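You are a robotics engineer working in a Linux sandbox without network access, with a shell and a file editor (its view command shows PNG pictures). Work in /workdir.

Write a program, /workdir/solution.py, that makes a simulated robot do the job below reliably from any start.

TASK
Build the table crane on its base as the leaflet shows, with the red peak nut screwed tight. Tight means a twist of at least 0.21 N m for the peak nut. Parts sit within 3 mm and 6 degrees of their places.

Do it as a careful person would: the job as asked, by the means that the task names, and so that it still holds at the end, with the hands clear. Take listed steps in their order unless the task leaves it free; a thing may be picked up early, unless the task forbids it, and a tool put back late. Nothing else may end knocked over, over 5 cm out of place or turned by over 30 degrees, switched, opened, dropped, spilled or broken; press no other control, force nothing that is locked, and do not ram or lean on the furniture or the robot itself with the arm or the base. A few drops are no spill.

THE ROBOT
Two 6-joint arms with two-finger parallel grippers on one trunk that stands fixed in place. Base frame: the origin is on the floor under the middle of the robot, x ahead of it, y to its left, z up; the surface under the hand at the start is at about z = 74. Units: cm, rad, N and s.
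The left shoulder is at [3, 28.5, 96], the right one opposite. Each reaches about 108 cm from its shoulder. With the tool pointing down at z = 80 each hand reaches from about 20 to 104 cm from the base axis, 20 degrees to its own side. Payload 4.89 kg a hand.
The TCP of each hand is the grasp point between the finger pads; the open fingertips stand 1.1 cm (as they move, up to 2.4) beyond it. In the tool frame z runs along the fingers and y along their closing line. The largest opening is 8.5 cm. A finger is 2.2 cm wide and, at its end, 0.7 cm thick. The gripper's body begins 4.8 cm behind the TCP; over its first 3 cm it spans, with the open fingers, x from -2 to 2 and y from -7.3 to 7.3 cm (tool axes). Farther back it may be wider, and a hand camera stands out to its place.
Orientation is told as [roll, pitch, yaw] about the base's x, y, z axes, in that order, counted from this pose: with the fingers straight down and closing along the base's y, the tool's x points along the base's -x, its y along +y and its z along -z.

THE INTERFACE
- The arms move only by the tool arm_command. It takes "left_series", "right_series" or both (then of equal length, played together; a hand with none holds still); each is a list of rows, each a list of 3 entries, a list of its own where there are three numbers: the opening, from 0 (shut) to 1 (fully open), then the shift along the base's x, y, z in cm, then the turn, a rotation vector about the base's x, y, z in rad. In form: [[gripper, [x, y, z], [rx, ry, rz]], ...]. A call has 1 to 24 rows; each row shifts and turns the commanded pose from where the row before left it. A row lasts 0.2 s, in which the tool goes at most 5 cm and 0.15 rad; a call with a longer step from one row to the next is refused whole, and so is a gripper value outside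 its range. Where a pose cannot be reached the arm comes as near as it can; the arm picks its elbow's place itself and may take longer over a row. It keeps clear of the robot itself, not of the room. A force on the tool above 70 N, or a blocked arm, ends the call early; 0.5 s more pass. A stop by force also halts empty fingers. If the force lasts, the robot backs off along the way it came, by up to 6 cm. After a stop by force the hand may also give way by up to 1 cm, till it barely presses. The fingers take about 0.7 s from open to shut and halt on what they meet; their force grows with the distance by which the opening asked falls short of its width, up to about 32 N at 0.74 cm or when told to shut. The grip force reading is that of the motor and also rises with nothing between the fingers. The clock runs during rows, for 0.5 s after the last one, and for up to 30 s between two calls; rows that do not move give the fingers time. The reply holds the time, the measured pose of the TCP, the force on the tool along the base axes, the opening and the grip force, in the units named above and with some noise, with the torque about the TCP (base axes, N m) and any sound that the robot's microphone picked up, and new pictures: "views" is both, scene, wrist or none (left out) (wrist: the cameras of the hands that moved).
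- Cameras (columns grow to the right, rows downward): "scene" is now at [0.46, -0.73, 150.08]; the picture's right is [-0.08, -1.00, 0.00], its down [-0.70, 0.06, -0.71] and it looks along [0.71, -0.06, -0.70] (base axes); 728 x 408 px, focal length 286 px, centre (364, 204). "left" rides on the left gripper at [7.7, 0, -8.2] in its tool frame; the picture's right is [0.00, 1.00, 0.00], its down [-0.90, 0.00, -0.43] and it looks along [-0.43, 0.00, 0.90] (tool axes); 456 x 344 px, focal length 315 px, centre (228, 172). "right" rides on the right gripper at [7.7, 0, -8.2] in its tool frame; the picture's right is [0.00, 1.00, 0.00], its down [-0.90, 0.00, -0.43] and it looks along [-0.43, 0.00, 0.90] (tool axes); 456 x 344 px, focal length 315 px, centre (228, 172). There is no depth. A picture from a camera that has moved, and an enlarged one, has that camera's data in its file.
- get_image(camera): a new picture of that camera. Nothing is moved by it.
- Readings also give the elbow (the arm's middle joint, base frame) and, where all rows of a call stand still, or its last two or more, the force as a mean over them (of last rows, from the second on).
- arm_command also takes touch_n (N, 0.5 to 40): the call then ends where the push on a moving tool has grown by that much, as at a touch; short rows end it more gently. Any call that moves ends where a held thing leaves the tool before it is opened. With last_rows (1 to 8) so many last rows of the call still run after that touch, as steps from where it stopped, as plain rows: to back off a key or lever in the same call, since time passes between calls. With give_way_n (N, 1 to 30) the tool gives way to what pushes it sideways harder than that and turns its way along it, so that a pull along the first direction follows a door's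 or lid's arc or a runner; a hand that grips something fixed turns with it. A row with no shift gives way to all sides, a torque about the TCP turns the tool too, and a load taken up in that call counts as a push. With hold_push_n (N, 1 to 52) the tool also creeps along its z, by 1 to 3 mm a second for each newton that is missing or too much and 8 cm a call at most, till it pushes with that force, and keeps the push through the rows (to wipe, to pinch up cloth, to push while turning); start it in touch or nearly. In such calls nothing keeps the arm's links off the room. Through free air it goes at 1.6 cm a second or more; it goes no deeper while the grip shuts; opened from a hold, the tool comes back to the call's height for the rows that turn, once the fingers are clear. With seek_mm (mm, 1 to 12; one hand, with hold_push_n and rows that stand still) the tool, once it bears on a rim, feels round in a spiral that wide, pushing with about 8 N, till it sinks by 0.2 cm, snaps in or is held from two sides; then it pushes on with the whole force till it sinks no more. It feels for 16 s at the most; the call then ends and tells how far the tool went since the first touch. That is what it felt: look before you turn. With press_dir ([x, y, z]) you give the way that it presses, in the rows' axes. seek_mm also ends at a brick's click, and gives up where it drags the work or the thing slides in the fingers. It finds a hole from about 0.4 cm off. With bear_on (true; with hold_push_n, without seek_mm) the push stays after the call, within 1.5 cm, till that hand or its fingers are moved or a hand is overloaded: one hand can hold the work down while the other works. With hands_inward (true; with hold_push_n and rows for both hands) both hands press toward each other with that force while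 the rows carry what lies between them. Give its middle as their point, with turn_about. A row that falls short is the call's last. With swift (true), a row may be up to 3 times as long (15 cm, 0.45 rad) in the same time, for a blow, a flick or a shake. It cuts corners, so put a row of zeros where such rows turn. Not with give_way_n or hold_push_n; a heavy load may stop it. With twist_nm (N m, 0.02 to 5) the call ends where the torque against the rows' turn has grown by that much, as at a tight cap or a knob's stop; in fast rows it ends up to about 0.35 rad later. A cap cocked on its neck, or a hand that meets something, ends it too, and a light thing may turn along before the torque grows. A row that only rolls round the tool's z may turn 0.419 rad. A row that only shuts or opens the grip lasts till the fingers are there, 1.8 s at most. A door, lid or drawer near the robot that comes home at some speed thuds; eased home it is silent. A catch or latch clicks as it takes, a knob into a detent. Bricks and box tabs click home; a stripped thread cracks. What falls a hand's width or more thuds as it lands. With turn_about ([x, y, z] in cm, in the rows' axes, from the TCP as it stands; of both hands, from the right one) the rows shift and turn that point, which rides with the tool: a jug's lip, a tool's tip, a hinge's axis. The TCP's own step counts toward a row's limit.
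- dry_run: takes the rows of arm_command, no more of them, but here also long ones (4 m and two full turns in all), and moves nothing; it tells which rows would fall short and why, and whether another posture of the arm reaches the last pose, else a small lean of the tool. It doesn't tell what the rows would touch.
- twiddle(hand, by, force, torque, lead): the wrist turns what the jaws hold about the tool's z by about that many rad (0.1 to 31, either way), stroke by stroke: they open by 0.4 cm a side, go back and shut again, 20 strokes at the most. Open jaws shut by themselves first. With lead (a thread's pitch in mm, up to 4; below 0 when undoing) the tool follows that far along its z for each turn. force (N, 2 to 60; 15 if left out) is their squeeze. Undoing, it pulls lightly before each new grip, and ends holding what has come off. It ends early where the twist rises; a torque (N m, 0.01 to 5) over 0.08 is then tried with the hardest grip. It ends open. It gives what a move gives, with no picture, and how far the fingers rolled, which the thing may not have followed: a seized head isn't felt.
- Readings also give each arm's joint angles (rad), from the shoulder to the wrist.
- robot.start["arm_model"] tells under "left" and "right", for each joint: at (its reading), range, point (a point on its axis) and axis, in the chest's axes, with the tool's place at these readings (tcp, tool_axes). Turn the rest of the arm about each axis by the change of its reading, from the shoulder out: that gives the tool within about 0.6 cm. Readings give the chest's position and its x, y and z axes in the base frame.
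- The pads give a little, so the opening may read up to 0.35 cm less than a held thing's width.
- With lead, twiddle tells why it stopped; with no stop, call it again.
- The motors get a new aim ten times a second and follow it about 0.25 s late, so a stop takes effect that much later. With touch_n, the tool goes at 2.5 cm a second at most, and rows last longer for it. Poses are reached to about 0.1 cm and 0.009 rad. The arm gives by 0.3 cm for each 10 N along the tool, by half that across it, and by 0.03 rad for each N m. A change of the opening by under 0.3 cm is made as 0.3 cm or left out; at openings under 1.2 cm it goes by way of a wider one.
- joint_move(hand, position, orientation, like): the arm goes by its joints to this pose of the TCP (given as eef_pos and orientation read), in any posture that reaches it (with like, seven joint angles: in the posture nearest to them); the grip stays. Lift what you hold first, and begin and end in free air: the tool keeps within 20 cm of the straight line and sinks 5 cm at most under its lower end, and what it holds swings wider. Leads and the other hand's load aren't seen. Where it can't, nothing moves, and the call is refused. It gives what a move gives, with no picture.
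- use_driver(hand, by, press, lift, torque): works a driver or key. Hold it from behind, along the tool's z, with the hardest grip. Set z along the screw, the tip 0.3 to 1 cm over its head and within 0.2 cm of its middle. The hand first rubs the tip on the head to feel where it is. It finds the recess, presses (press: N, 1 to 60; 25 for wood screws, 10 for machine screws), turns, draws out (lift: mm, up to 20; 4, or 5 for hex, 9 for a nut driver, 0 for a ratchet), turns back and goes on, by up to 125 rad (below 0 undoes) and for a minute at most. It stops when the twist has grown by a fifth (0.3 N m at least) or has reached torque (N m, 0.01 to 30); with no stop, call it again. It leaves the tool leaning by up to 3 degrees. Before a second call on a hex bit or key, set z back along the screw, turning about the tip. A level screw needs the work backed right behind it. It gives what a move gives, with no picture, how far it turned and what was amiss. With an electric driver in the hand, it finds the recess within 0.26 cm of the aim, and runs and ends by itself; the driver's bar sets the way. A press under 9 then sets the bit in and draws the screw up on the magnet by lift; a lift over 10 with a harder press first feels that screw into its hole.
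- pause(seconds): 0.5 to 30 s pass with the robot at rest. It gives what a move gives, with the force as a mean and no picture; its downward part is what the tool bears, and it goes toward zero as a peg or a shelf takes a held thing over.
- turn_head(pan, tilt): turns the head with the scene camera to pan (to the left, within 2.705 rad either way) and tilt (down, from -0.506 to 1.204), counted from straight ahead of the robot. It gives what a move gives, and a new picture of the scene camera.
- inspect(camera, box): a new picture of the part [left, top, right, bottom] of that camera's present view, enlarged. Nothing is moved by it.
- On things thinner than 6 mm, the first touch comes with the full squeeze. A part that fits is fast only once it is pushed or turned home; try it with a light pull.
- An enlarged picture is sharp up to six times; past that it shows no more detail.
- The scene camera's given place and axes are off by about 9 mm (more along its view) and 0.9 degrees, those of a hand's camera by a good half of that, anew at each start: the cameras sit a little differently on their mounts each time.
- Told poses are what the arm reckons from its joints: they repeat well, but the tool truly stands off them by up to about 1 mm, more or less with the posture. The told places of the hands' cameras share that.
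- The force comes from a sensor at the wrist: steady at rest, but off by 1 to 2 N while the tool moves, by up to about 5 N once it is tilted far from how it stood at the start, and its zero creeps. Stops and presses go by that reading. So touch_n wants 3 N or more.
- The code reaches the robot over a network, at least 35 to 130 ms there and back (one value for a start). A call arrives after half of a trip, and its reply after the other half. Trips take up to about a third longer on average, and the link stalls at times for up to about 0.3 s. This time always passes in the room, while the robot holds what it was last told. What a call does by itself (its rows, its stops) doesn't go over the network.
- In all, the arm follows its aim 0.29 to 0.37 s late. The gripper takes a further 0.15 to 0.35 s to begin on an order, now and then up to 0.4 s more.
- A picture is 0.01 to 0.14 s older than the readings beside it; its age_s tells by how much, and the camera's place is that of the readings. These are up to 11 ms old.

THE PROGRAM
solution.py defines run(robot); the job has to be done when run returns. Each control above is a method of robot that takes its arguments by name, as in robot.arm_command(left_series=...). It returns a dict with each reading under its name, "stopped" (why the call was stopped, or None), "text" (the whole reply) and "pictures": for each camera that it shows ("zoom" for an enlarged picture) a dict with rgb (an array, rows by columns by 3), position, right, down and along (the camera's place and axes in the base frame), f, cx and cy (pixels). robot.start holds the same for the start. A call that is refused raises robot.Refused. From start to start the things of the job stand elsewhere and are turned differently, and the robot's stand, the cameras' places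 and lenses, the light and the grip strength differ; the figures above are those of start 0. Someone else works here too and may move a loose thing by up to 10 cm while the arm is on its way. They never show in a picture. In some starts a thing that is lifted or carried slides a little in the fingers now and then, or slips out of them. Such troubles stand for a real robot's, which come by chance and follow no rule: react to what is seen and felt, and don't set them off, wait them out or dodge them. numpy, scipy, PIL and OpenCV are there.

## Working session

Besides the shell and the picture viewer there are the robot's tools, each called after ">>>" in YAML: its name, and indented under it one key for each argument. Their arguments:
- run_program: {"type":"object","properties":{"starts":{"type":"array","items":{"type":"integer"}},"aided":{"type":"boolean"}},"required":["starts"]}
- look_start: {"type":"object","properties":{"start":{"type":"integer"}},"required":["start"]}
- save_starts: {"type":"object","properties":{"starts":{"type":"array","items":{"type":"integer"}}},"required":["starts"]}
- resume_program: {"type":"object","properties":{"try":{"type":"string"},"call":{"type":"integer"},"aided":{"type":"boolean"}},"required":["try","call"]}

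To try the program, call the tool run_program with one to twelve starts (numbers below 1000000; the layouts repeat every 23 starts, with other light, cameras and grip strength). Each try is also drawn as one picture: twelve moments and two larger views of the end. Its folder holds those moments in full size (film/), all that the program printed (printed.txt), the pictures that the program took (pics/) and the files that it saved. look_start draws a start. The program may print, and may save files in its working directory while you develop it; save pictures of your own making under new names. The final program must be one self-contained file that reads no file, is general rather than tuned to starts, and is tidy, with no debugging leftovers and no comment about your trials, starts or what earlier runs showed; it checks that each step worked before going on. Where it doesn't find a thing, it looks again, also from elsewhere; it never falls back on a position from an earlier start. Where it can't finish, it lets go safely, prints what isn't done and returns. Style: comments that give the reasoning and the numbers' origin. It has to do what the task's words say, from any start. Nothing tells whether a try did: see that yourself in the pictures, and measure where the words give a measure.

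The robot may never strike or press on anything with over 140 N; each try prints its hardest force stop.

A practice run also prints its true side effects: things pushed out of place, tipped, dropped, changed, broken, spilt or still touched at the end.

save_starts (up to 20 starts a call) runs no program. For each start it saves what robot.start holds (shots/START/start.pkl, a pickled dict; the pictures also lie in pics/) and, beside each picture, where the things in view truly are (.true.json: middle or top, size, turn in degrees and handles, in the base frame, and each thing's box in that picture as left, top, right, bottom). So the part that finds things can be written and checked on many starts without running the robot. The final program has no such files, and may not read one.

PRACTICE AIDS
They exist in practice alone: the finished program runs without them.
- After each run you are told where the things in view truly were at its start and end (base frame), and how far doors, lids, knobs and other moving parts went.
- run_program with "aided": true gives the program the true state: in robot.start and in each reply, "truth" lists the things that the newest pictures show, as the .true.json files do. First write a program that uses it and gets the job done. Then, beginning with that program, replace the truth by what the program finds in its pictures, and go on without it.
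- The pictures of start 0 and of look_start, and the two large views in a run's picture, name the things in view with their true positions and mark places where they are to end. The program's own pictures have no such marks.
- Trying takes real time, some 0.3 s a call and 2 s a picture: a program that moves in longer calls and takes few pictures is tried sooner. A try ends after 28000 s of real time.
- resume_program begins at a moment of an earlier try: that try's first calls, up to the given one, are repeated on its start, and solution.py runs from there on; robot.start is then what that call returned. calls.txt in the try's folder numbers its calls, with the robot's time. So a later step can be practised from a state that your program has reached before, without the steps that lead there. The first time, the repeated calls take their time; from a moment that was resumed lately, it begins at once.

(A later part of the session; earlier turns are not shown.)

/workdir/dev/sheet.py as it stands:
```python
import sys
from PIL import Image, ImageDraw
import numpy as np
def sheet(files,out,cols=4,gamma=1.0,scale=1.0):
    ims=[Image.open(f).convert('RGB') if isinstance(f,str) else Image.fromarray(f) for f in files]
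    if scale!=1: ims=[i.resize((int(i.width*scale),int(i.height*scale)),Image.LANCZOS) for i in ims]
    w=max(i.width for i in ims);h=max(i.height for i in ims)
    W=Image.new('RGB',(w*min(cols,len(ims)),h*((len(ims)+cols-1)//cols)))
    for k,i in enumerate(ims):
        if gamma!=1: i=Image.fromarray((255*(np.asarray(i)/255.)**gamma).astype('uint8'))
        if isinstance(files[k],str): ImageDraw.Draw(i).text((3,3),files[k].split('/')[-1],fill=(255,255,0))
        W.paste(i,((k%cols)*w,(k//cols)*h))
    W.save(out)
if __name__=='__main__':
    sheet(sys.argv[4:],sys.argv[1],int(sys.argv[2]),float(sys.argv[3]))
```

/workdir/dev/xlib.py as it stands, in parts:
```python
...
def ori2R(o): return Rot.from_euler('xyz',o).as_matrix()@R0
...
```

View /workdir/pics/lf.png

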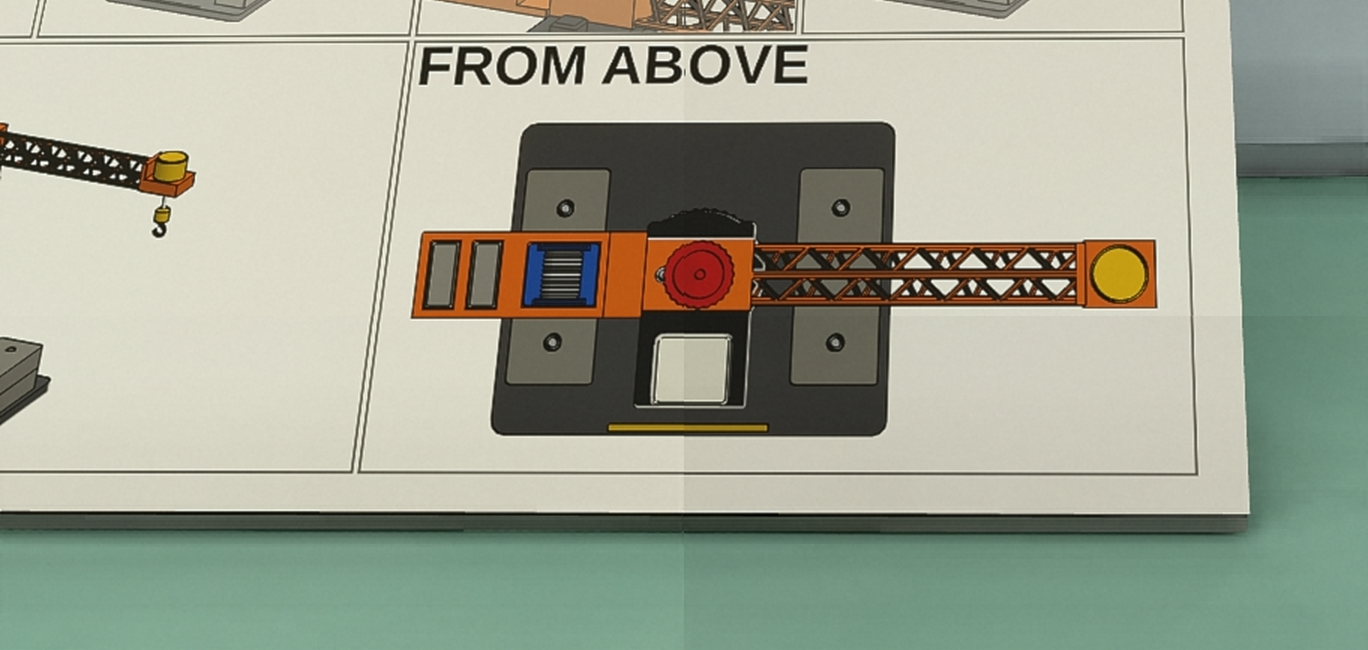

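```bash
cd /workdir
python3 - <<'E'
import sys; sys.path.insert(0,'dev')
from xlib import *
L=pickle.load(open('runs/005_start1/log.pkl','rb'))
for h in ['right','left']:
    M=[];A=[]
    for P in L:
        if P['hand']!=h: continue
        R=ori2R(P['ori']); M.append(R.T@(P['position']-P['tcp']))
        C=np.stack([P['right'],P['down'],P['along']],1); A.append(Rot.from_matrix(R.T@C).as_rotvec())
    M=np.array(M);A=np.array(A)
    print(h,M.mean(0),M.std(0),A.mean(0),A.std(0)); print(np.round(M[:10],2))
print({k:v for k,v in L[0].items() if k not in('rgb','truth')})
import json
for s in range(20):
    things={}
    for c in ['scene','left','right']:
        for t in json.load(open(f'shots/{s}/pics/000_{c}.true.json'))['things']: things[(t['name'],tuple(t['centre']))]=t
    out=[]
    for t in things.values():
        c=np.array(t['centre'][:2])
        if t['name']=='crane jib':
            a=np.radians(t['yaw']); c=c-3.4*np.array([np.cos(a),np.sin(a)])
        d=np.hypot(c[0]-6,42-abs(c[1]))
        if d>89: out.append('%s %s yaw %d: %.1f'%(t['name'],np.round(c),t['yaw'],d))
    print(s,out)
E
```

```text
right [ 7.70024985 -0.01634423 -8.14719236] [0.06437945 0.04699898 0.03042454] [-0.34918355 -0.34887187  1.54218202] [0.00104023 0.00123078 0.00073407]
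[[ 7.63  0.03 -8.16]
 [ 7.66 -0.03 -8.13]
 [ 7.65 -0.04 -8.09]
 [ 7.73 -0.09 -8.16]
 [ 7.74 -0.1  -8.14]
 [ 7.75  0.06 -8.2 ]
 [ 7.75  0.04 -8.15]
 [ 7.73 -0.02 -8.11]
 [ 7.62 -0.   -8.16]
 [ 7.64 -0.02 -8.14]]
left [ 7.70371221 -0.02064253 -8.09998806] [0.06009241 0.04302118 0.02438221] [-0.3492607  -0.3488973   1.54243538] [0.00118009 0.00114211 0.00080363]
[[ 7.61  0.06 -8.1 ]
 [ 7.62  0.03 -8.11]
 [ 7.65 -0.01 -8.05]
 [ 7.74 -0.08 -8.08]
 [ 7.68 -0.07 -8.13]
 [ 7.78  0.01 -8.14]
 [ 7.76 -0.02 -8.12]
 [ 7.72 -0.08 -8.08]
 [ 7.64  0.06 -8.12]
 [ 7.6   0.03 -8.09]]
{'position': array([69.56,  1.8 , 94.72]), 'right': array([ 0.6752, -0.7376,  0.0022]), 'down': array([-0.6657, -0.608 ,  0.4326]), 'along': array([-0.3178, -0.2936, -0.9015]), 'f': 687.5, 'cx': 228.0, 'cy': 172.0, 'age_s': 0.08, 'name': 'deck0', 'hand': 'right', 'tcp': [63.9, -3.36, 86.59], 'ori': [0.002, -0.004, -2.401], 'q': [0.396, 0.616, 0.0, 1.485, 2.098, 1.574, 2.798]}
0 ['crane jib [95. -4.] yaw -91: 97.1']
1 ['crane jib [ 97. -11.] yaw 94: 96.0', 'counterweight [89.  6.] yaw 165: 90.2']
2 ['crane jib [93. -4.] yaw -92: 94.9', 'counterweight [94. 17.] yaw -78: 91.2', 'counterweight [100.  16.] yaw -132: 97.5']
3 ['mast section [ 94. -19.] yaw 95: 90.5', 'crane jib [98.  7.] yaw 91: 98.8', 'counterweight [95. 33.] yaw 131: 89.4']
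4 ['crane jib [95.  4.] yaw -103: 97.1']
5 ['mast section [102. -24.] yaw 107: 97.8', 'mast section [ 94. -26.] yaw 110: 89.0', 'slewing deck [ 93. -12.] yaw -157: 91.7', 'crane jib [94. 15.] yaw 86: 91.6', 'counterweight [101.  38.] yaw 29: 95.2']
6 ['ballast slab [100.  31.] yaw 97: 95.1', 'mast section [ 98. -31.] yaw 86: 92.7', 'crane jib [92.  3.] yaw -91: 94.8']
7 ['crane jib [93. -9.] yaw 94: 93.2', 'counterweight [94. 16.] yaw -79: 91.6']
8 ['mast section [101. -15.] yaw 161: 98.4', 'crane jib [93. 16.] yaw -91: 90.9', 'hook block [ 95. -28.] yaw 11: 90.2']
9 ['ballast slab [86. -1.] yaw 169: 90.0', 'slewing deck [ 96. -30.] yaw -107: 90.7', 'crane jib [96.  4.] yaw -86: 97.7', 'peak nut [ 99. -20.] yaw -137: 95.5']
10 ['crane base [89.  6.] yaw -175: 90.6', 'ballast slab [98. 22.] yaw -91: 94.5', 'crane jib [102. -24.] yaw 92: 97.3', 'crane winch [94. 28.] yaw 11: 89.1', 'peak nut [ 93. -12.] yaw -1: 92.1']
11 ['crane jib [93. -5.] yaw -104: 94.4']
12 ['crane jib [91.  6.] yaw 95: 92.4']
13 ['mast section [ 95. -17.] yaw -30: 92.8', 'crane jib [94.  9.] yaw -77: 93.8', 'crane cab [ 95. -29.] yaw 25: 90.1']
14 ['crane jib [99.  5.] yaw 93: 100.5', 'crane cab [ 98. -17.] yaw 39: 95.3']
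15 ['crane jib [94.  5.] yaw -74: 95.2', 'counterweight [93. 23.] yaw 137: 89.4']
16 ['ballast slab [91. 16.] yaw -22: 89.0']
17 ['ballast slab [95. 12.] yaw 161: 93.7', 'crane jib [94. -9.] yaw -90: 94.1']
18 ['ballast slab [94. 23.] yaw -2: 89.6', 'crane jib [ 91. -12.] yaw -90: 90.6', 'counterweight [100.  -2.] yaw 170: 102.2', 'hook block [ 99. -17.] yaw -169: 96.7']
19 ['crane jib [94. -9.] yaw -90: 94.0']
```

```bash
cd /workdir; cat > dev/geo.py <<'E'
import numpy as np, cv2
from scipy.spatial.transform import Rotation as Rot
def unit(v): v=np.asarray(v,float); return v/np.maximum(np.linalg.norm(v,axis=-1,keepdims=True),1e-12)
def rot(v): return Rot.from_rotvec(v).as_matrix()
def pose(p=(0,0,0),R=None,yaw=0.):
    T=np.eye(4); T[:3,:3]=rot([0,0,yaw]) if R is None else R; T[:3,3]=p; return T
def inv(T): return pose(-T[:3,:3].T@T[:3,3],T[:3,:3].T)
def tr(T,X): return np.asarray(X)@T[:3,:3].T+T[:3,3]
def ring(a,b,r,z,c=(0,0),n=4):
    if r<=0: P=np.array([[a,b],[-a,b],[-a,-b],[a,-b]],float)
    elif r>=min(a,b)-1e-9 and abs(a-b)<1e-9:
        t=np.arange(32)*np.pi/16; P=a*np.stack([np.cos(t),np.sin(t)],1)
    else:
        P=[]
        for k,(sx,sy) in enumerate([(1,1),(-1,1),(-1,-1),(1,-1)]):
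            t=(k+np.linspace(0,1,n))*np.pi/2
            P.append(np.stack([sx*(a-r)+r*np.cos(t),sy*(b-r)+r*np.sin(t)],1))
        P=np.vstack(P)
    return np.c_[P+c,np.full(len(P),z)]
class Model:
    def __init__(s,step=.15): s.e=[]; s.solids=[]; s.step=step; s.names=[]; s.cen=[]
    def edge(s,A,B,n1,n2,sharp,name,c):
        if name not in s.names: s.names.append(name); s.cen.append(c)
        L=np.linalg.norm(B-A); n=max(1,int(round(L/s.step)))
        for t in (np.arange(n)+.5)/n: s.e.append(np.r_[A+t*(B-A),(B-A)/L,n1,n2,sharp,L/n/s.step,s.names.index(name)])
    def loft(s,name,prof,c=(0,0),T=None,bottom=True,solid=True):
        """prof: (z,a,b,r) from the bottom up"""
        Rs=[ring(a,b,r,z,c) for z,a,b,r in prof]
        if T is not None: Rs=[tr(T,r) for r in Rs]
        up=np.array([0,0,1.]) if T is None else T[:3,2]
        N=[unit(np.cross(np.roll(A,-1,0)-A,B-A)) for A,B in zip(Rs,Rs[1:])]
        m=len(Rs[0]); caps=[np.tile(-up,(m,1))]+N+[np.tile(up,(m,1))]
        for k,R in enumerate(Rs):
            if k==0 and not bottom: continue
            for i in range(m): s.edge(R[i],R[(i+1)%m],caps[k][i],caps[k+1][i],1,f'{name}.r{k} z={prof[k][0]} a={prof[k][1]} b={prof[k][2]}',c)
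        for k,n in enumerate(N):
            for i in range(m): s.edge(Rs[k][i],Rs[k+1][i],n[i-1],n[i],m==4,f'{name}.s{k} a={prof[k][1]} b={prof[k][2]}',c)
        if solid:
            from scipy.spatial import ConvexHull
            V=np.vstack(Rs); E=np.unique(np.round(ConvexHull(V).equations,5),axis=0)
            s.solids.append((V,E))
        return s
    def rim(s,name,z,a,b,r,c=(0,0),up=1):
        R=ring(a,b,r,z,c); m=len(R); u=np.array([0,0,up*1.])
        for i in range(m): s.edge(R[i],R[(i+1)%m],u,u,1,f'{name} z={z} a={a} b={b} c={c}',c)
        return s
    def done(s):
        e=np.array(s.e); s.P,s.D,s.N1,s.N2=e[:,0:3],e[:,3:6],e[:,6:9],e[:,9:12]; s.sharp=e[:,12]>0; s.w=e[:,13]; s.g=e[:,14].astype(int); return s
    def hidden(s,X,C):
        out=np.zeros(len(X),bool); d=C-X
        for V,E in s.solids:
            f0=X@E[:,:3].T+E[:,3]+.02; df=d@E[:,:3].T
            with np.errstate(divide='ignore',invalid='ignore'): t=-f0/df
            lo=np.where(df<0,t,-np.inf).max(1); hi=np.where(df>0,t,np.inf).min(1)
            out|=(np.maximum(lo,0)<np.minimum(hi,1))
        return out
    def visible(s,C):
        v=unit(C-s.P); f1=(v*s.N1).sum(1); f2=(v*s.N2).sum(1)
        sil=(f1>0)!=(f2>0); ok=sil|(s.sharp&(np.minimum(f1,f2)>.08))
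        i=np.flatnonzero(ok); i=i[~s.hidden(s.P[i],C)]
        return i,sil[i]
class View:
    def __init__(s,P,mode='cam'):
        s.rgb=P['rgb']; s.f=P['f']; s.c=np.array([P['cx'],P['cy']])
        C=np.stack([P['right'],P['down'],P['along']],1); U,_,Vt=np.linalg.svd(C)
        s.told=pose(P['position'],U@Vt); s.T=s.told.copy(); s.hand=P['hand']; s.name=P['name']
        s.tool=pose(P['tcp'],Rot.from_euler('xyz',P['ori']).as_matrix()@np.diag([-1.,1,-1]))
        if mode=='tcp': s.told=s.tool@pose([7.7,0,-8.15],rot([-0.3492,-0.3489,1.5423])); s.T=s.told.copy()
        s.img=cv2.GaussianBlur(s.rgb.astype(np.float32),(0,0),.8)
    def proj(s,X):
        Y=tr(inv(s.T),X); return s.c+s.f*Y[:,:2]/Y[:,2:],Y
def match(v,m,T,reach,sig=None):
    """edge residuals in px and their jacobian by a world twist about the origin of T"""
    i,sil=m.visible(tr(inv(T),v.T[:3,3]))
    X=tr(T,m.P[i]); u,Y=v.proj(X); u2,_=v.proj(X+.01*m.D[i]@T[:3,:3].T)
    t=u2-u; fs=np.linalg.norm(t,axis=1)*Y[:,2]/v.f/.01; t=unit(t); n=np.stack([-t[:,1],t[:,0]],1)
    H,W=v.img.shape[:2]; ok=(u[:,0]>3)&(u[:,0]<W-4)&(u[:,1]>3)&(u[:,1]<H-4)&(Y[:,2]>1)
    i,sil,X,u,Y,t,n,fs=[a[ok] for a in(i,sil,X,u,Y,t,n,fs)]
    if not len(i): return None
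    ppc=v.f/np.median(Y[:,2]); L=int(np.ceil(reach*ppc))+2; o=np.arange(-L,L+1)
    prof=0
    for k in(-1.5,0,1.5):
        q=(u[:,None]-.5+k*t[:,None]+o[None,:,None]*n[:,None]).astype(np.float32)
        prof=prof+cv2.remap(v.img,q[...,0],q[...,1],cv2.INTER_LINEAR,borderMode=cv2.BORDER_REPLICATE)/3
    g=np.linalg.norm(prof[:,2:]-prof[:,:-2],axis=2)/2; o=o[1:-1]
    pk=np.zeros_like(g,bool); pk[:,1:-1]=(g[:,1:-1]>=g[:,:-2])&(g[:,1:-1]>g[:,2:])
    sc=np.where(pk,np.sqrt(g)*np.exp(-.5*(o/(.6*reach*ppc+.5))**2),0); k=np.clip(sc.argmax(1),1,len(o)-2); a=np.arange(len(i))
    g0,gm,gp=g[a,k],g[a,k-1],g[a,k+1]
    r=o[k]+np.clip(.5*(gm-gp)/np.minimum(gm-2*g0+gp,-1e-6),-.5,.5)
    w=m.w[i]*np.minimum(fs,1)*np.clip((g0-2.5)/8,0,1)*(sc.max(1)>0)
    Jc=v.f/Y[:,2:]*np.c_[n,-(n*Y[:,:2]).sum(1)/Y[:,2]]; Jw=Jc@v.T[:3,:3].T
    return dict(r=r,w=w,Jw=Jw,X=X,i=i,u=u,n=n,ppc=ppc,sil=sil,g=g0)
def draw(v,m,T,img=None,scale=2,gamma=1):
    if img is None: img=cv2.resize((255*(v.rgb/255.)**gamma).astype('uint8'),None,fx=scale,fy=scale,interpolation=cv2.INTER_CUBIC)
    i,sil=m.visible(tr(inv(T),v.T[:3,3])); u,_=v.proj(tr(T,m.P[i]))
    for p in u: cv2.circle(img,tuple(np.round((p*scale-.5)*16).astype(int)),14,(255,0,255),-1,cv2.LINE_AA,4)
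    return img
E
cat > dev/models0.py <<'E'
from geo import *
def box(z0,z1,a,b,r=0): return [(z0,a,b,r),(z1,a,b,r)]
def cyl(*p): return [(z,r,r,r) for z,r in p]
def models():
    M={}
    m=Model(.3).loft('plate',box(0,.8,8,6.5,.6)); m.step=.15
    m.loft('ped',box(.8,1.4,2.2,2.2,.2)).loft('spig',[(1.4,1.5,1.5,.2),(2.2,1.5,1.5,.2),(2.4,1.3,1.3,.1)])
    for x in(-5.8,5.8):
        for y in(-2.8,2.8): m.loft('pin',cyl((.8,.3),(3.65,.3),(3.8,.2)),(x,y))
    m.rim('stripe',.8,3.2,.15,0,(0,-6.15))
    M['base']=m.done()
    M['slab']=Model().loft('b',box(0,1.6,1.8,4.5,.25)).rim('h1',1.6,.36,.36,.36,(0,2.8)).rim('h2',1.6,.36,.36,.36,(0,-2.8)).done()
    M['mast']=Model().loft('b',box(0,5.6,2.2,2.2,.2)).loft('spig',[(5.6,1.5,1.5,.2),(6.4,1.5,1.5,.2),(6.6,1.3,1.3,.1)]).done()
    M['cab']=Model(.1).loft('b',[(0,1.5,1.4,.25),(2.9,1.5,1.4,.25),(3,1.4,1.3,.15)]).done()
    M['cw']=Model(.1).loft('b',[(0,.5,1.3,.05),(.1,.6,1.4,.1),(2.93,.6,1.4,.1),(3,.53,1.33,.05)]).done()
    m=Model(.1).loft('b',[(0,1.4,1.2,.1),(.1,1.5,1.3,.2),(1.2,1.5,1.3,.2)])
    for y in(-1.15,1.15): m.loft('cheek%+d'%np.sign(y),[(1.2,1.1,.15,0),(2.9,1.1,.15,0),(3,1.02,.07,0)],(0,y))
    M['winch']=m.done()
    M['stand']=Model().loft('b',box(0,6,2,2,.4)).rim('h',6,.82,.82,.82).done()
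    m=Model().loft('sock',box(0,1.3,2.2,2.2,.2)).loft('ring',cyl((1.3,2.65),(1.7,2.65))).loft('plate',box(1.9,2.3,2.2,3.8,.1),(0,-1.6))
    m.loft('stud',cyl((2.3,.4),(5.35,.4),(5.5,.3))).loft('dowel',cyl((2.3,.3),(3.75,.3),(3.9,.2)),(-1.5,0)).loft('peg',[(2.3,.7,.7,.15),(2.95,.7,.7,.15),(3.1,.55,.55,.1)],(0,-3.8))
    M['deck']=m.done()
    m=Model().loft('hub',box(0,2.2,2.4,1.5)).loft('tail',box(0,.4,4.8,1.8),(-7.2,0)).loft('tray',box(.4,1.2,4,1.8),(-8,0))
    m.rim('win',1.2,1.6,1.4,0,(-6,0)).rim('s1',1.2,.67,1.47,0,(-9.2,0)).rim('s2',1.2,.67,1.47,0,(-11,0)).rim('bolt',2.2,.46,.46,.46).rim('dow',2.2,.36,.36,.36,(-1.5,0))
    m.loft('end',box(0,2.2,.2,1.4),(15.6,0)).loft('tip',box(0,1,1.5,1.45),(17.3,0)).rim('eye',1,.8,.8,.8,(17.3,0))
    M['jib']=m.done()
    M['nut']=Model(.1).loft('collar',cyl((0,.85),(.5,.85))).loft('ring',cyl((.5,1.38),(1.5,1.38))).loft('cap',cyl((3.7,.95),(3.9,.95),(4.4,.2))).rim('bore',0,.45,.45,.45,up=-1).done()
    M['hook']=Model(.1).loft('head',cyl((0,1.2),(1.7,1.2),(1.8,1.1))).loft('plug',cyl((-.9,.55),(-.7,.74),(0,.74))).loft('rope',cyl((-2.5,.12),(-.9,.12))).loft('blk',cyl((-3.8,.35),(-3.6,.56),(-2.7,.56),(-2.5,.35))).done()
    return M
E
cat > dev/fit0.py <<'E'
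import sys,pickle; sys.path.insert(0,'/workdir/dev')
from geo import *
from models0 import models
from sheet import sheet
np.set_printoptions(precision=3,suppress=True,linewidth=160)
def bundle(items,cal,reaches,M,perview=0,free=()):
    """items: list of [model name,T,views]; cal: hand -> 4x4 correction in the camera frame"""
    hands=sorted(cal)
    for reach in reaches:
        n=6*len(hands)+6*len(items); H=np.zeros((n,n)); g=np.zeros(n); rs=[]
        for k,(nm,T,vs) in enumerate(items):
            for v in vs:
                v.T=v.told@cal[v.hand]; e=match(v,M[nm],T,reach)
                if e is None: continue
                r=e['r']/e['ppc']; w=e['w']/(1+(r/(.3*reach))**2)**2/.1**2; Jw=e['Jw']/e['ppc']
                J=np.zeros((len(r),n)); a=6*hands.index(v.hand); b=6*len(hands)+6*k
                Rc=v.T[:3,:3]
                J[:,a:a+3]=-Jw@Rc; J[:,a+3:a+6]=-np.cross(e['X']-v.T[:3,3],Jw)@Rc
                J[:,b:b+3]=Jw; J[:,b+3:b+6]=np.cross(e['X']-T[:3,3],Jw)
                H+=J.T@(J*w[:,None]); g+=J.T@(w*r); rs.append(np.median(np.abs(r[e['w']>.5])) if (e['w']>.5).any() else 0)
        for j,h in enumerate(hands):
            x=np.r_[cal[h][:3,3],Rot.from_matrix(cal[h][:3,:3]).as_rotvec()]; W=1/np.array([.4]*3+[.01]*3)**2
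            H[6*j+np.arange(6),6*j+np.arange(6)]+=W; g[6*j:6*j+6]-=W*x
        for k,(nm,T,vs) in enumerate(items):
            b=6*len(hands)+6*k
            H[b+np.arange(6),b+np.arange(6)]+=[1,1,1,1e1,1e1,1e1] if nm in('nut','hook') else [1,1,1e2 if 'z' in free else 1e9,1e10,1e10,1]
        d=np.linalg.solve(H,g)
        for j,h in enumerate(hands): cal[h]=cal[h]@pose(d[6*j:6*j+3],rot(d[6*j+3:6*j+6]))
        for k,it in enumerate(items):
            b=6*len(hands)+6*k; it[1]=pose(it[1][:3,3]+d[b:b+3],rot(d[b+3:b+6])@it[1][:3,:3])
    for nm,T,vs in items:
        for v in vs: v.T=v.told@cal[v.hand]
    return np.array(rs)
def groups(m,T,vs,reach=.15):
    """per edge group: outward growth in x, y, shift in x, y, z"""
    rows={}
    for v in vs:
        e=match(v,m,T,reach)
        if e is None: continue
        Jl=e['Jw']@T[:3,:3]/e['ppc']; P=m.P[e['i']]; G=m.g[e['i']]
        nn=m.N1[e['i']]+m.N2[e['i']]; t=m.D[e['i']]; side=np.cross(t,[0,0,1.]); 
        out=np.where(np.linalg.norm(side,axis=1,keepdims=True)>.5,side,unit(nn*[1,1,0]))
        for j in range(len(G)): rows.setdefault(G[j],[]).append([Jl[j,0]*out[j,0],Jl[j,1]*out[j,1],*Jl[j],e['r'][j]/e['ppc'],e['w'][j]])
    for g in sorted(rows):
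        A=np.array(rows[g]); J,r,w=A[:,:5],A[:,5],A[:,6]; x=np.zeros(5)
        if w.sum()<12: continue
        for _ in range(8):
            ww=w/(1+((r-J@x)/.02)**2); x=np.linalg.solve(J.T@(J*ww[:,None])+np.eye(5)*.3,J.T@(ww*r))
        print('   %-42s n=%4d da %+.3f db %+.3f | dx %+.3f dy %+.3f dz %+.3f  mad %.3f'%(m.names[g],w.sum(),*x,np.median(np.abs(r-J@x)[w>.3]) if (w>.3).any() else 9))
def load(run,mode='cam'):
    L=pickle.load(open(f'/workdir/runs/{run}/log.pkl','rb')); return [View(P,mode) for P in L]
def flat(x,y,yaw): return pose([x,y,74],yaw=np.radians(yaw))
E
cat > dev/t1.py <<'E'
from fit0 import *
M=models()
for mode in ['tcp','cam']:
    V=load('005_start1',mode); S=lambda n:[v for v in V if v.name[:-1]==n]
    items=[['base',flat(82.5,-6.6,-79),S('base')],['mast',flat(65.8,-33.4,51),S('mast')],['cab',flat(87.5,-30.5,-102),S('cab')],['slab',flat(63.9,21.6,157),S('slab')],['cw',flat(88.7,6.1,165),S('cw')[:5]],['winch',flat(79.8,20.2,71),S('winch')]]
    cal={'left':np.eye(4),'right':np.eye(4)}
    rs=bundle(items,cal,[.8,.8,.8,.6,.6,.4,.4,.3,.2,.2,.1,.1,.1],M)
    print(mode,rs.mean(),rs)
    for h in cal: print(h,cal[h][:3,3],Rot.from_matrix(cal[h][:3,:3]).as_rotvec())
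    for nm,T,vs in items: print(nm,T[:3,3],np.degrees(np.arctan2(T[1,0],T[0,0])))
for nm,T,vs in items: print(nm); groups(M[nm],T,vs)
sheet([draw(vs[k],M[nm],T,scale=1) for nm,T,vs in items for k in(0,3)],'/workdir/pics/o.png',4)
E
cd dev; python3 t1.py
```

```text
tcp 0.031867399845860796 [0.067 0.05  0.065 0.054 0.079 0.048 0.063 0.069 0.037 0.024 0.064 0.027 0.052 0.043 0.051 0.041 0.047 0.039 0.031 0.049 0.039 0.049 0.051 0.049 0.008 0.006
 0.008 0.008 0.003 0.012 0.019 0.007 0.007 0.011 0.018 0.012 0.014 0.015 0.009 0.022 0.02  0.011 0.015 0.009 0.015]
left [-0.009 -0.03  -1.031] [ 0.011  0.001 -0.005]
right [-0.047 -0.088 -0.589] [-0.013  0.016  0.019]
base [82.402 -6.544 74.   ] -80.3009201596708
mast [ 65.819 -33.351  74.   ] 51.25934927664175
cab [ 87.21  -30.417  74.   ] -113.25351299307461
slab [63.865 21.625 74.   ] 157.13172765152405
cw [88.672  6.13  74.   ] 165.6115819999275
winch [79.796 20.178 74.   ] 71.63740015466044
cam 0.03408236373087488 [0.063 0.06  0.062 0.049 0.058 0.068 0.085 0.07  0.035 0.03  0.05  0.029 0.083 0.053 0.015 0.056 0.039 0.035 0.089 0.033 0.046 0.037 0.034 0.038 0.004 0.022
 0.01  0.007 0.009 0.014 0.028 0.008 0.022 0.02  0.012 0.011 0.029 0.01  0.016 0.016 0.015 0.011 0.03  0.009 0.014]
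left [ 0.016 -0.126 -1.038] [ 0.006  0.001 -0.004]
right [-0.003 -0.191 -0.611] [-0.015  0.015  0.02 ]
base [82.412 -6.56  74.   ] -80.33012575913548
mast [ 65.794 -33.371  74.   ] 50.20670455295793
cab [ 87.246 -30.229  74.   ] -109.70698157744444
slab [63.887 21.575 74.   ] 157.0556038748845
cw [88.697  6.096 74.   ] 165.72075936420683
winch [79.813 20.109 74.   ] 71.59871718215018
base
   plate.r0 z=0 a=8 b=6.5                     n= 159 da -0.014 db +0.016 | dx -0.084 dy -0.015 dz +0.026  mad 0.035
   plate.r1 z=0.8 a=8 b=6.5                   n= 565 da -0.053 db -0.012 | dx +0.034 dy -0.020 dz +0.026  mad 0.046
   ped.r0 z=0.8 a=2.2 b=2.2                   n= 214 da -0.094 db -0.038 | dx -0.019 dy -0.161 dz -0.053  mad 0.060
   ped.r1 z=1.4 a=2.2 b=2.2                   n= 384 da -0.032 db +0.037 | dx -0.003 dy -0.024 dz +0.084  mad 0.052
   spig.r0 z=1.4 a=1.5 b=1.5                  n= 175 da +0.093 db -0.024 | dx +0.032 dy -0.068 dz +0.079  mad 0.072
   spig.r1 z=2.2 a=1.5 b=1.5                  n= 220 da -0.008 db -0.027 | dx +0.059 dy +0.057 dz -0.053  mad 0.049
   spig.r2 z=2.4 a=1.3 b=1.3                  n= 222 da -0.011 db +0.047 | dx +0.009 dy +0.028 dz +0.048  mad 0.044
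   spig.s0 a=1.5 b=1.5                        n=  16 da +0.049 db +0.024 | dx -0.050 dy -0.045 dz -0.000  mad 0.021
   pin.r0 z=0.8 a=0.3 b=0.3                   n=  57 da +0.030 db +0.011 | dx -0.005 dy +0.002 dz -0.003  mad 0.104
   pin.r1 z=3.65 a=0.3 b=0.3                  n=  67 da +0.009 db +0.031 | dx +0.014 dy -0.015 dz -0.017  mad 0.065
   pin.r2 z=3.8 a=0.2 b=0.2                   n=  46 da +0.016 db +0.027 | dx -0.048 dy +0.033 dz -0.027  mad 9.000
   pin.s0 a=0.3 b=0.3                         n= 279 da +0.011 db -0.043 | dx +0.043 dy +0.011 dz +0.000  mad 0.089
   stripe z=0.8 a=3.2 b=0.15 c=(0, -6.15)     n= 440 da -0.002 db +0.011 | dx -0.001 dy -0.015 dz -0.125  mad 0.047
mast
   b.r0 z=0 a=2.2 b=2.2                       n= 252 da -0.032 db -0.037 | dx -0.004 dy -0.038 dz -0.093  mad 0.030
   b.r1 z=5.6 a=2.2 b=2.2                     n= 340 da -0.006 db -0.015 | dx -0.007 dy +0.023 dz +0.004  mad 0.035
   b.s0 a=2.2 b=2.2                           n= 111 da +0.021 db +0.002 | dx -0.001 dy -0.009 dz -0.000  mad 0.057
   spig.r0 z=5.6 a=1.5 b=1.5                  n=  84 da +0.011 db -0.045 | dx +0.019 dy +0.037 dz -0.046  mad 0.014
   spig.r1 z=6.4 a=1.5 b=1.5                  n= 156 da -0.002 db +0.028 | dx +0.068 dy -0.050 dz -0.046  mad 0.021
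   spig.r2 z=6.6 a=1.3 b=1.3                  n= 142 da -0.021 db +0.018 | dx +0.027 dy +0.083 dz +0.024  mad 0.029
   spig.s0 a=1.5 b=1.5                        n=  12 da +0.012 db +0.059 | dx +0.011 dy -0.023 dz +0.000  mad 0.012
cab
   b.r0 z=0 a=1.5 b=1.4                       n= 174 da -0.036 db -0.050 | dx -0.018 dy +0.024 dz -0.071  mad 0.046
   b.r1 z=2.9 a=1.5 b=1.4                     n= 154 da +0.033 db +0.006 | dx +0.034 dy -0.013 dz -0.029  mad 0.048
   b.r2 z=3 a=1.4 b=1.3                       n= 172 da -0.012 db +0.037 | dx -0.043 dy -0.015 dz -0.037  mad 0.050
   b.s0 a=1.5 b=1.4                           n=  41 da -0.011 db +0.079 | dx -0.006 dy -0.049 dz -0.000  mad 0.049
slab
   b.r0 z=0 a=1.8 b=4.5                       n= 434 da -0.006 db -0.012 | dx -0.004 dy -0.001 dz -0.007  mad 0.007
   b.r1 z=1.6 a=1.8 b=4.5                     n=1132 da -0.000 db +0.002 | dx -0.000 dy +0.000 dz -0.016  mad 0.010
   b.s0 a=1.8 b=4.5                           n=  93 da +0.008 db +0.004 | dx +0.002 dy -0.004 dz -0.000  mad 0.009
   h1 z=1.6 a=0.36 b=0.36 c=(0, 2.8)          n= 106 da -0.022 db -0.020 | dx -0.001 dy +0.001 dz -0.012  mad 0.007
   h2 z=1.6 a=0.36 b=0.36 c=(0, -2.8)         n= 106 da -0.022 db -0.021 | dx +0.001 dy -0.002 dz -0.003  mad 0.008
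cw
   b.r0 z=0 a=0.5 b=1.3                       n=  34 da +0.029 db -0.026 | dx +0.029 dy +0.029 dz -0.004  mad 0.005
   b.r1 z=0.1 a=0.6 b=1.4                     n= 146 da -0.018 db -0.037 | dx -0.013 dy +0.010 dz -0.019  mad 0.007
   b.r2 z=2.93 a=0.6 b=1.4                    n= 274 da -0.005 db -0.001 | dx -0.008 dy +0.017 dz -0.029  mad 0.015
   b.r3 z=3 a=0.53 b=1.33                     n= 302 da +0.031 db +0.053 | dx +0.028 dy +0.001 dz -0.033  mad 0.023
   b.s1 a=0.6 b=1.4                           n= 164 da +0.004 db +0.001 | dx -0.000 dy -0.008 dz -0.000  mad 0.014
winch
   b.r0 z=0 a=1.4 b=1.2                       n=  71 da -0.015 db +0.005 | dx -0.027 dy +0.020 dz +0.017  mad 0.004
   b.r1 z=0.1 a=1.5 b=1.3                     n= 327 da -0.004 db -0.009 | dx +0.004 dy -0.006 dz -0.019  mad 0.007
   b.r2 z=1.2 a=1.5 b=1.3                     n= 390 da -0.000 db +0.006 | dx +0.005 dy -0.002 dz -0.008  mad 0.010
   b.s1 a=1.5 b=1.3                           n=  93 da +0.010 db +0.008 | dx -0.012 dy +0.006 dz -0.000  mad 0.009
   cheek-1.r0 z=1.2 a=1.1 b=0.15              n= 116 da -0.027 db +0.037 | dx -0.004 dy -0.048 dz +0.007  mad 0.013
   cheek-1.r1 z=2.9 a=1.1 b=0.15              n= 281 da -0.001 db +0.001 | dx +0.002 dy +0.002 dz +0.007  mad 0.007
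   cheek-1.r2 z=3 a=1.02 b=0.07               n= 280 da +0.005 db -0.011 | dx -0.001 dy +0.002 dz +0.022  mad 0.013
   cheek-1.s0 a=1.1 b=0.15                    n= 186 da -0.012 db -0.006 | dx -0.014 dy +0.010 dz +0.000  mad 0.011
   cheek-1.s1 a=1.1 b=0.15                    n=  31 da -0.006 db -0.021 | dx +0.003 dy -0.005 dz +0.011  mad 0.017
   cheek+1.r0 z=1.2 a=1.1 b=0.15              n= 124 da +0.024 db +0.033 | dx +0.013 dy +0.040 dz +0.064  mad 0.019
   cheek+1.r1 z=2.9 a=1.1 b=0.15              n= 287 da -0.001 db +0.004 | dx +0.006 dy -0.005 dz -0.006  mad 0.006
   cheek+1.r2 z=3 a=1.02 b=0.07               n= 281 da +0.000 db -0.011 | dx +0.007 dy +0.001 dz +0.028  mad 0.010
   cheek+1.s0 a=1.1 b=0.15                    n= 215 da +0.004 db -0.011 | dx -0.018 dy +0.005 dz -0.000  mad 0.014
   cheek+1.s1 a=1.1 b=0.15                    n=  32 da +0.004 db -0.007 | dx +0.004 dy +0.001 dz +0.011  mad 0.020
```

View /workdir/pics/o.png

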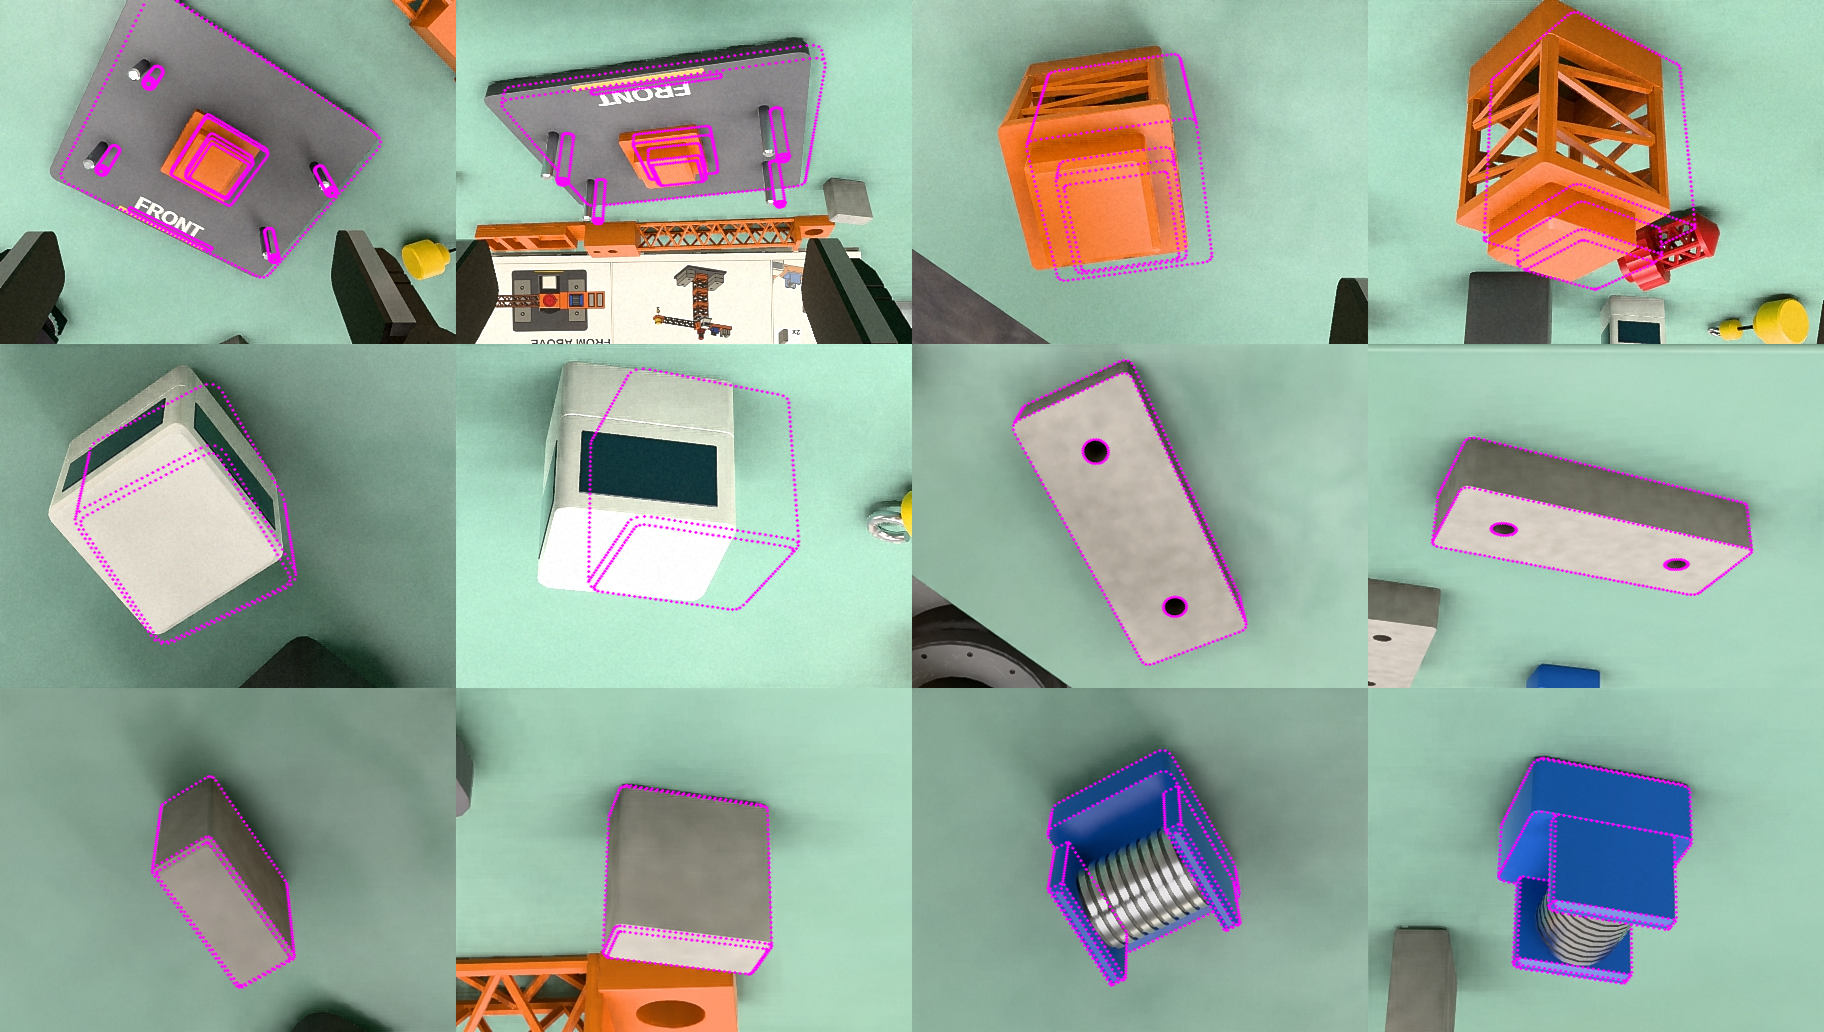

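```bash
cd /workdir/dev; cat > t1.py <<'E'
from fit0 import *
M=models()
for mode in ['cam','tcp']:
    V=load('005_start1',mode); S=lambda n:[v for v in V if v.name[:-1]==n]
    items=[['base',flat(82.5,-6.6,-79),S('base')],['mast',flat(65.8,-33.4,51),S('mast')],['cab',flat(87.5,-30.5,-102),[v for v in S('cab') if v.name!='cab5']]]
    cal={'right':pose([.7,0,-.3],rot([0,.01,0]))}
    rs=bundle(items,cal,[.8,.8,.8,.6,.6,.4,.4,.3,.2,.2,.1,.1,.1],M)
    print(mode,rs.mean(),rs)
    for h in cal: print(h,cal[h][:3,3],Rot.from_matrix(cal[h][:3,:3]).as_rotvec())
    for nm,T,vs in items: print(nm,T[:3,3],np.degrees(np.arctan2(T[1,0],T[0,0])))
for nm,T,vs in items: print(nm); groups(M[nm],T,vs)
pickle.dump(cal,open('cal1.pkl','wb'))
def lying(c,yaw,tilt,off):
    R=rot([0,0,np.radians(yaw)])@rot([np.radians(tilt),0,0]); return pose(np.array(c)-R@[0,0,off],R)
T=flat(63.2,-3.9,156); T=T@pose([0,1.35,0])
it2=[['deck',T,S('deck')],['stand',flat(86.2,-37.6,0),S('stand')],['nut',lying([76.8,-29.3,75.3],114,100,2.2),S('nut')],['hook',lying([88.7,-23.9,74.9],-127,80,-1.5),S('hook')]]
for nm,T,vs in it2:
    for v in vs: v.T=v.told@cal['right']
sheet([draw(vs[k],M[nm],T,scale=1,gamma=.6 if nm=='deck' else 1) for nm,T,vs in it2 for k in(0,3,5,7)],'/workdir/pics/o.png',4)
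E
python3 t1.py
```

```text
cam 0.030137761071934544 [0.019 0.025 0.048 0.039 0.035 0.045 0.043 0.028 0.022 0.031 0.045 0.04  0.019 0.023 0.019 0.019 0.02  0.013 0.038 0.028 0.008 0.052 0.032]
right [ 0.894  0.564 -0.032] [0.008 0.004 0.005]
base [82.483 -6.638 74.   ] -79.0718115341447
mast [ 65.718 -33.458  74.   ] 51.176391710481674
cab [ 87.44  -30.554  74.   ] -101.68444137962595
tcp 0.02764799984619438 [0.029 0.029 0.042 0.032 0.025 0.039 0.026 0.03  0.02  0.022 0.033 0.025 0.026 0.049 0.022 0.02  0.018 0.021 0.035 0.028 0.016 0.023 0.027]
right [ 0.901  0.557 -0.025] [0.007 0.004 0.006]
base [82.5   -6.581 74.   ] -79.06259155684761
mast [ 65.751 -33.384  74.   ] 51.20370984949062
cab [ 87.462 -30.488  74.   ] -101.65940754013232
base
   plate.r0 z=0 a=8 b=6.5                     n= 281 da -0.039 db -0.044 | dx +0.024 dy -0.030 dz +0.025  mad 0.016
   plate.r1 z=0.8 a=8 b=6.5                   n=1151 da +0.015 db +0.015 | dx -0.006 dy +0.005 dz -0.017  mad 0.021
   plate.s0 a=8 b=6.5                         n=  15 da -0.031 db -0.008 | dx -0.019 dy +0.008 dz -0.000  mad 0.026
   ped.r0 z=0.8 a=2.2 b=2.2                   n= 405 da +0.002 db -0.009 | dx +0.003 dy +0.003 dz +0.142  mad 0.015
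   ped.r1 z=1.4 a=2.2 b=2.2                   n= 595 da -0.008 db -0.013 | dx -0.003 dy +0.010 dz +0.069  mad 0.011
   ped.s0 a=2.2 b=2.2                         n=  33 da -0.016 db -0.007 | dx +0.001 dy +0.004 dz -0.000  mad 0.009
   spig.r0 z=1.4 a=1.5 b=1.5                  n= 252 da -0.020 db -0.020 | dx -0.025 dy -0.014 dz +0.102  mad 0.023
   spig.r1 z=2.2 a=1.5 b=1.5                  n= 323 da -0.014 db -0.046 | dx +0.021 dy +0.026 dz +0.162  mad 0.033
   spig.r2 z=2.4 a=1.3 b=1.3                  n= 357 da +0.030 db -0.003 | dx -0.053 dy -0.019 dz +0.000  mad 0.059
   spig.s0 a=1.5 b=1.5                        n=  43 da -0.001 db +0.014 | dx -0.001 dy +0.008 dz -0.000  mad 0.016
   pin.r0 z=0.8 a=0.3 b=0.3                   n= 177 da -0.006 db -0.021 | dx +0.002 dy +0.011 dz +0.055  mad 0.015
   pin.r1 z=3.65 a=0.3 b=0.3                  n= 280 da -0.023 db -0.030 | dx +0.005 dy +0.021 dz -0.080  mad 0.032
   pin.r2 z=3.8 a=0.2 b=0.2                   n= 214 da +0.008 db +0.004 | dx +0.004 dy +0.015 dz -0.045  mad 9.000
   pin.s0 a=0.3 b=0.3                         n= 680 da -0.015 db -0.012 | dx -0.010 dy +0.013 dz -0.000  mad 0.016
   pin.s1 a=0.3 b=0.3                         n=  25 da -0.017 db +0.016 | dx -0.015 dy +0.003 dz -0.043  mad 0.065
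   stripe z=0.8 a=3.2 b=0.15 c=(0, -6.15)     n= 642 da +0.003 db +0.003 | dx -0.013 dy -0.043 dz +0.038  mad 0.017
mast
   b.r0 z=0 a=2.2 b=2.2                       n= 348 da -0.001 db +0.012 | dx -0.008 dy -0.001 dz -0.041  mad 0.012
   b.r1 z=5.6 a=2.2 b=2.2                     n= 597 da -0.024 db -0.025 | dx -0.009 dy +0.002 dz -0.208  mad 0.014
   b.s0 a=2.2 b=2.2                           n= 309 da -0.049 db -0.013 | dx +0.001 dy +0.005 dz -0.000  mad 0.011
   spig.r0 z=5.6 a=1.5 b=1.5                  n= 119 da +0.012 db +0.020 | dx +0.009 dy +0.012 dz -0.044  mad 0.012
   spig.r1 z=6.4 a=1.5 b=1.5                  n= 427 da -0.006 db -0.010 | dx +0.000 dy -0.001 dz -0.028  mad 0.016
   spig.r2 z=6.6 a=1.3 b=1.3                  n= 426 da -0.020 db -0.011 | dx -0.002 dy -0.001 dz -0.046  mad 0.014
   spig.s0 a=1.5 b=1.5                        n=  47 da +0.004 db +0.012 | dx +0.004 dy +0.009 dz +0.000  mad 0.012
cab
   b.r0 z=0 a=1.5 b=1.4                       n= 228 da +0.010 db +0.015 | dx -0.004 dy +0.011 dz -0.038  mad 0.007
   b.r1 z=2.9 a=1.5 b=1.4                     n= 620 da -0.005 db -0.005 | dx +0.004 dy +0.005 dz -0.069  mad 0.009
   b.r2 z=3 a=1.4 b=1.3                       n= 579 da +0.089 db +0.089 | dx +0.002 dy +0.001 dz -0.143  mad 0.011
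   b.s0 a=1.5 b=1.4                           n= 183 da +0.007 db +0.011 | dx +0.005 dy +0.009 dz +0.000  mad 0.011
```

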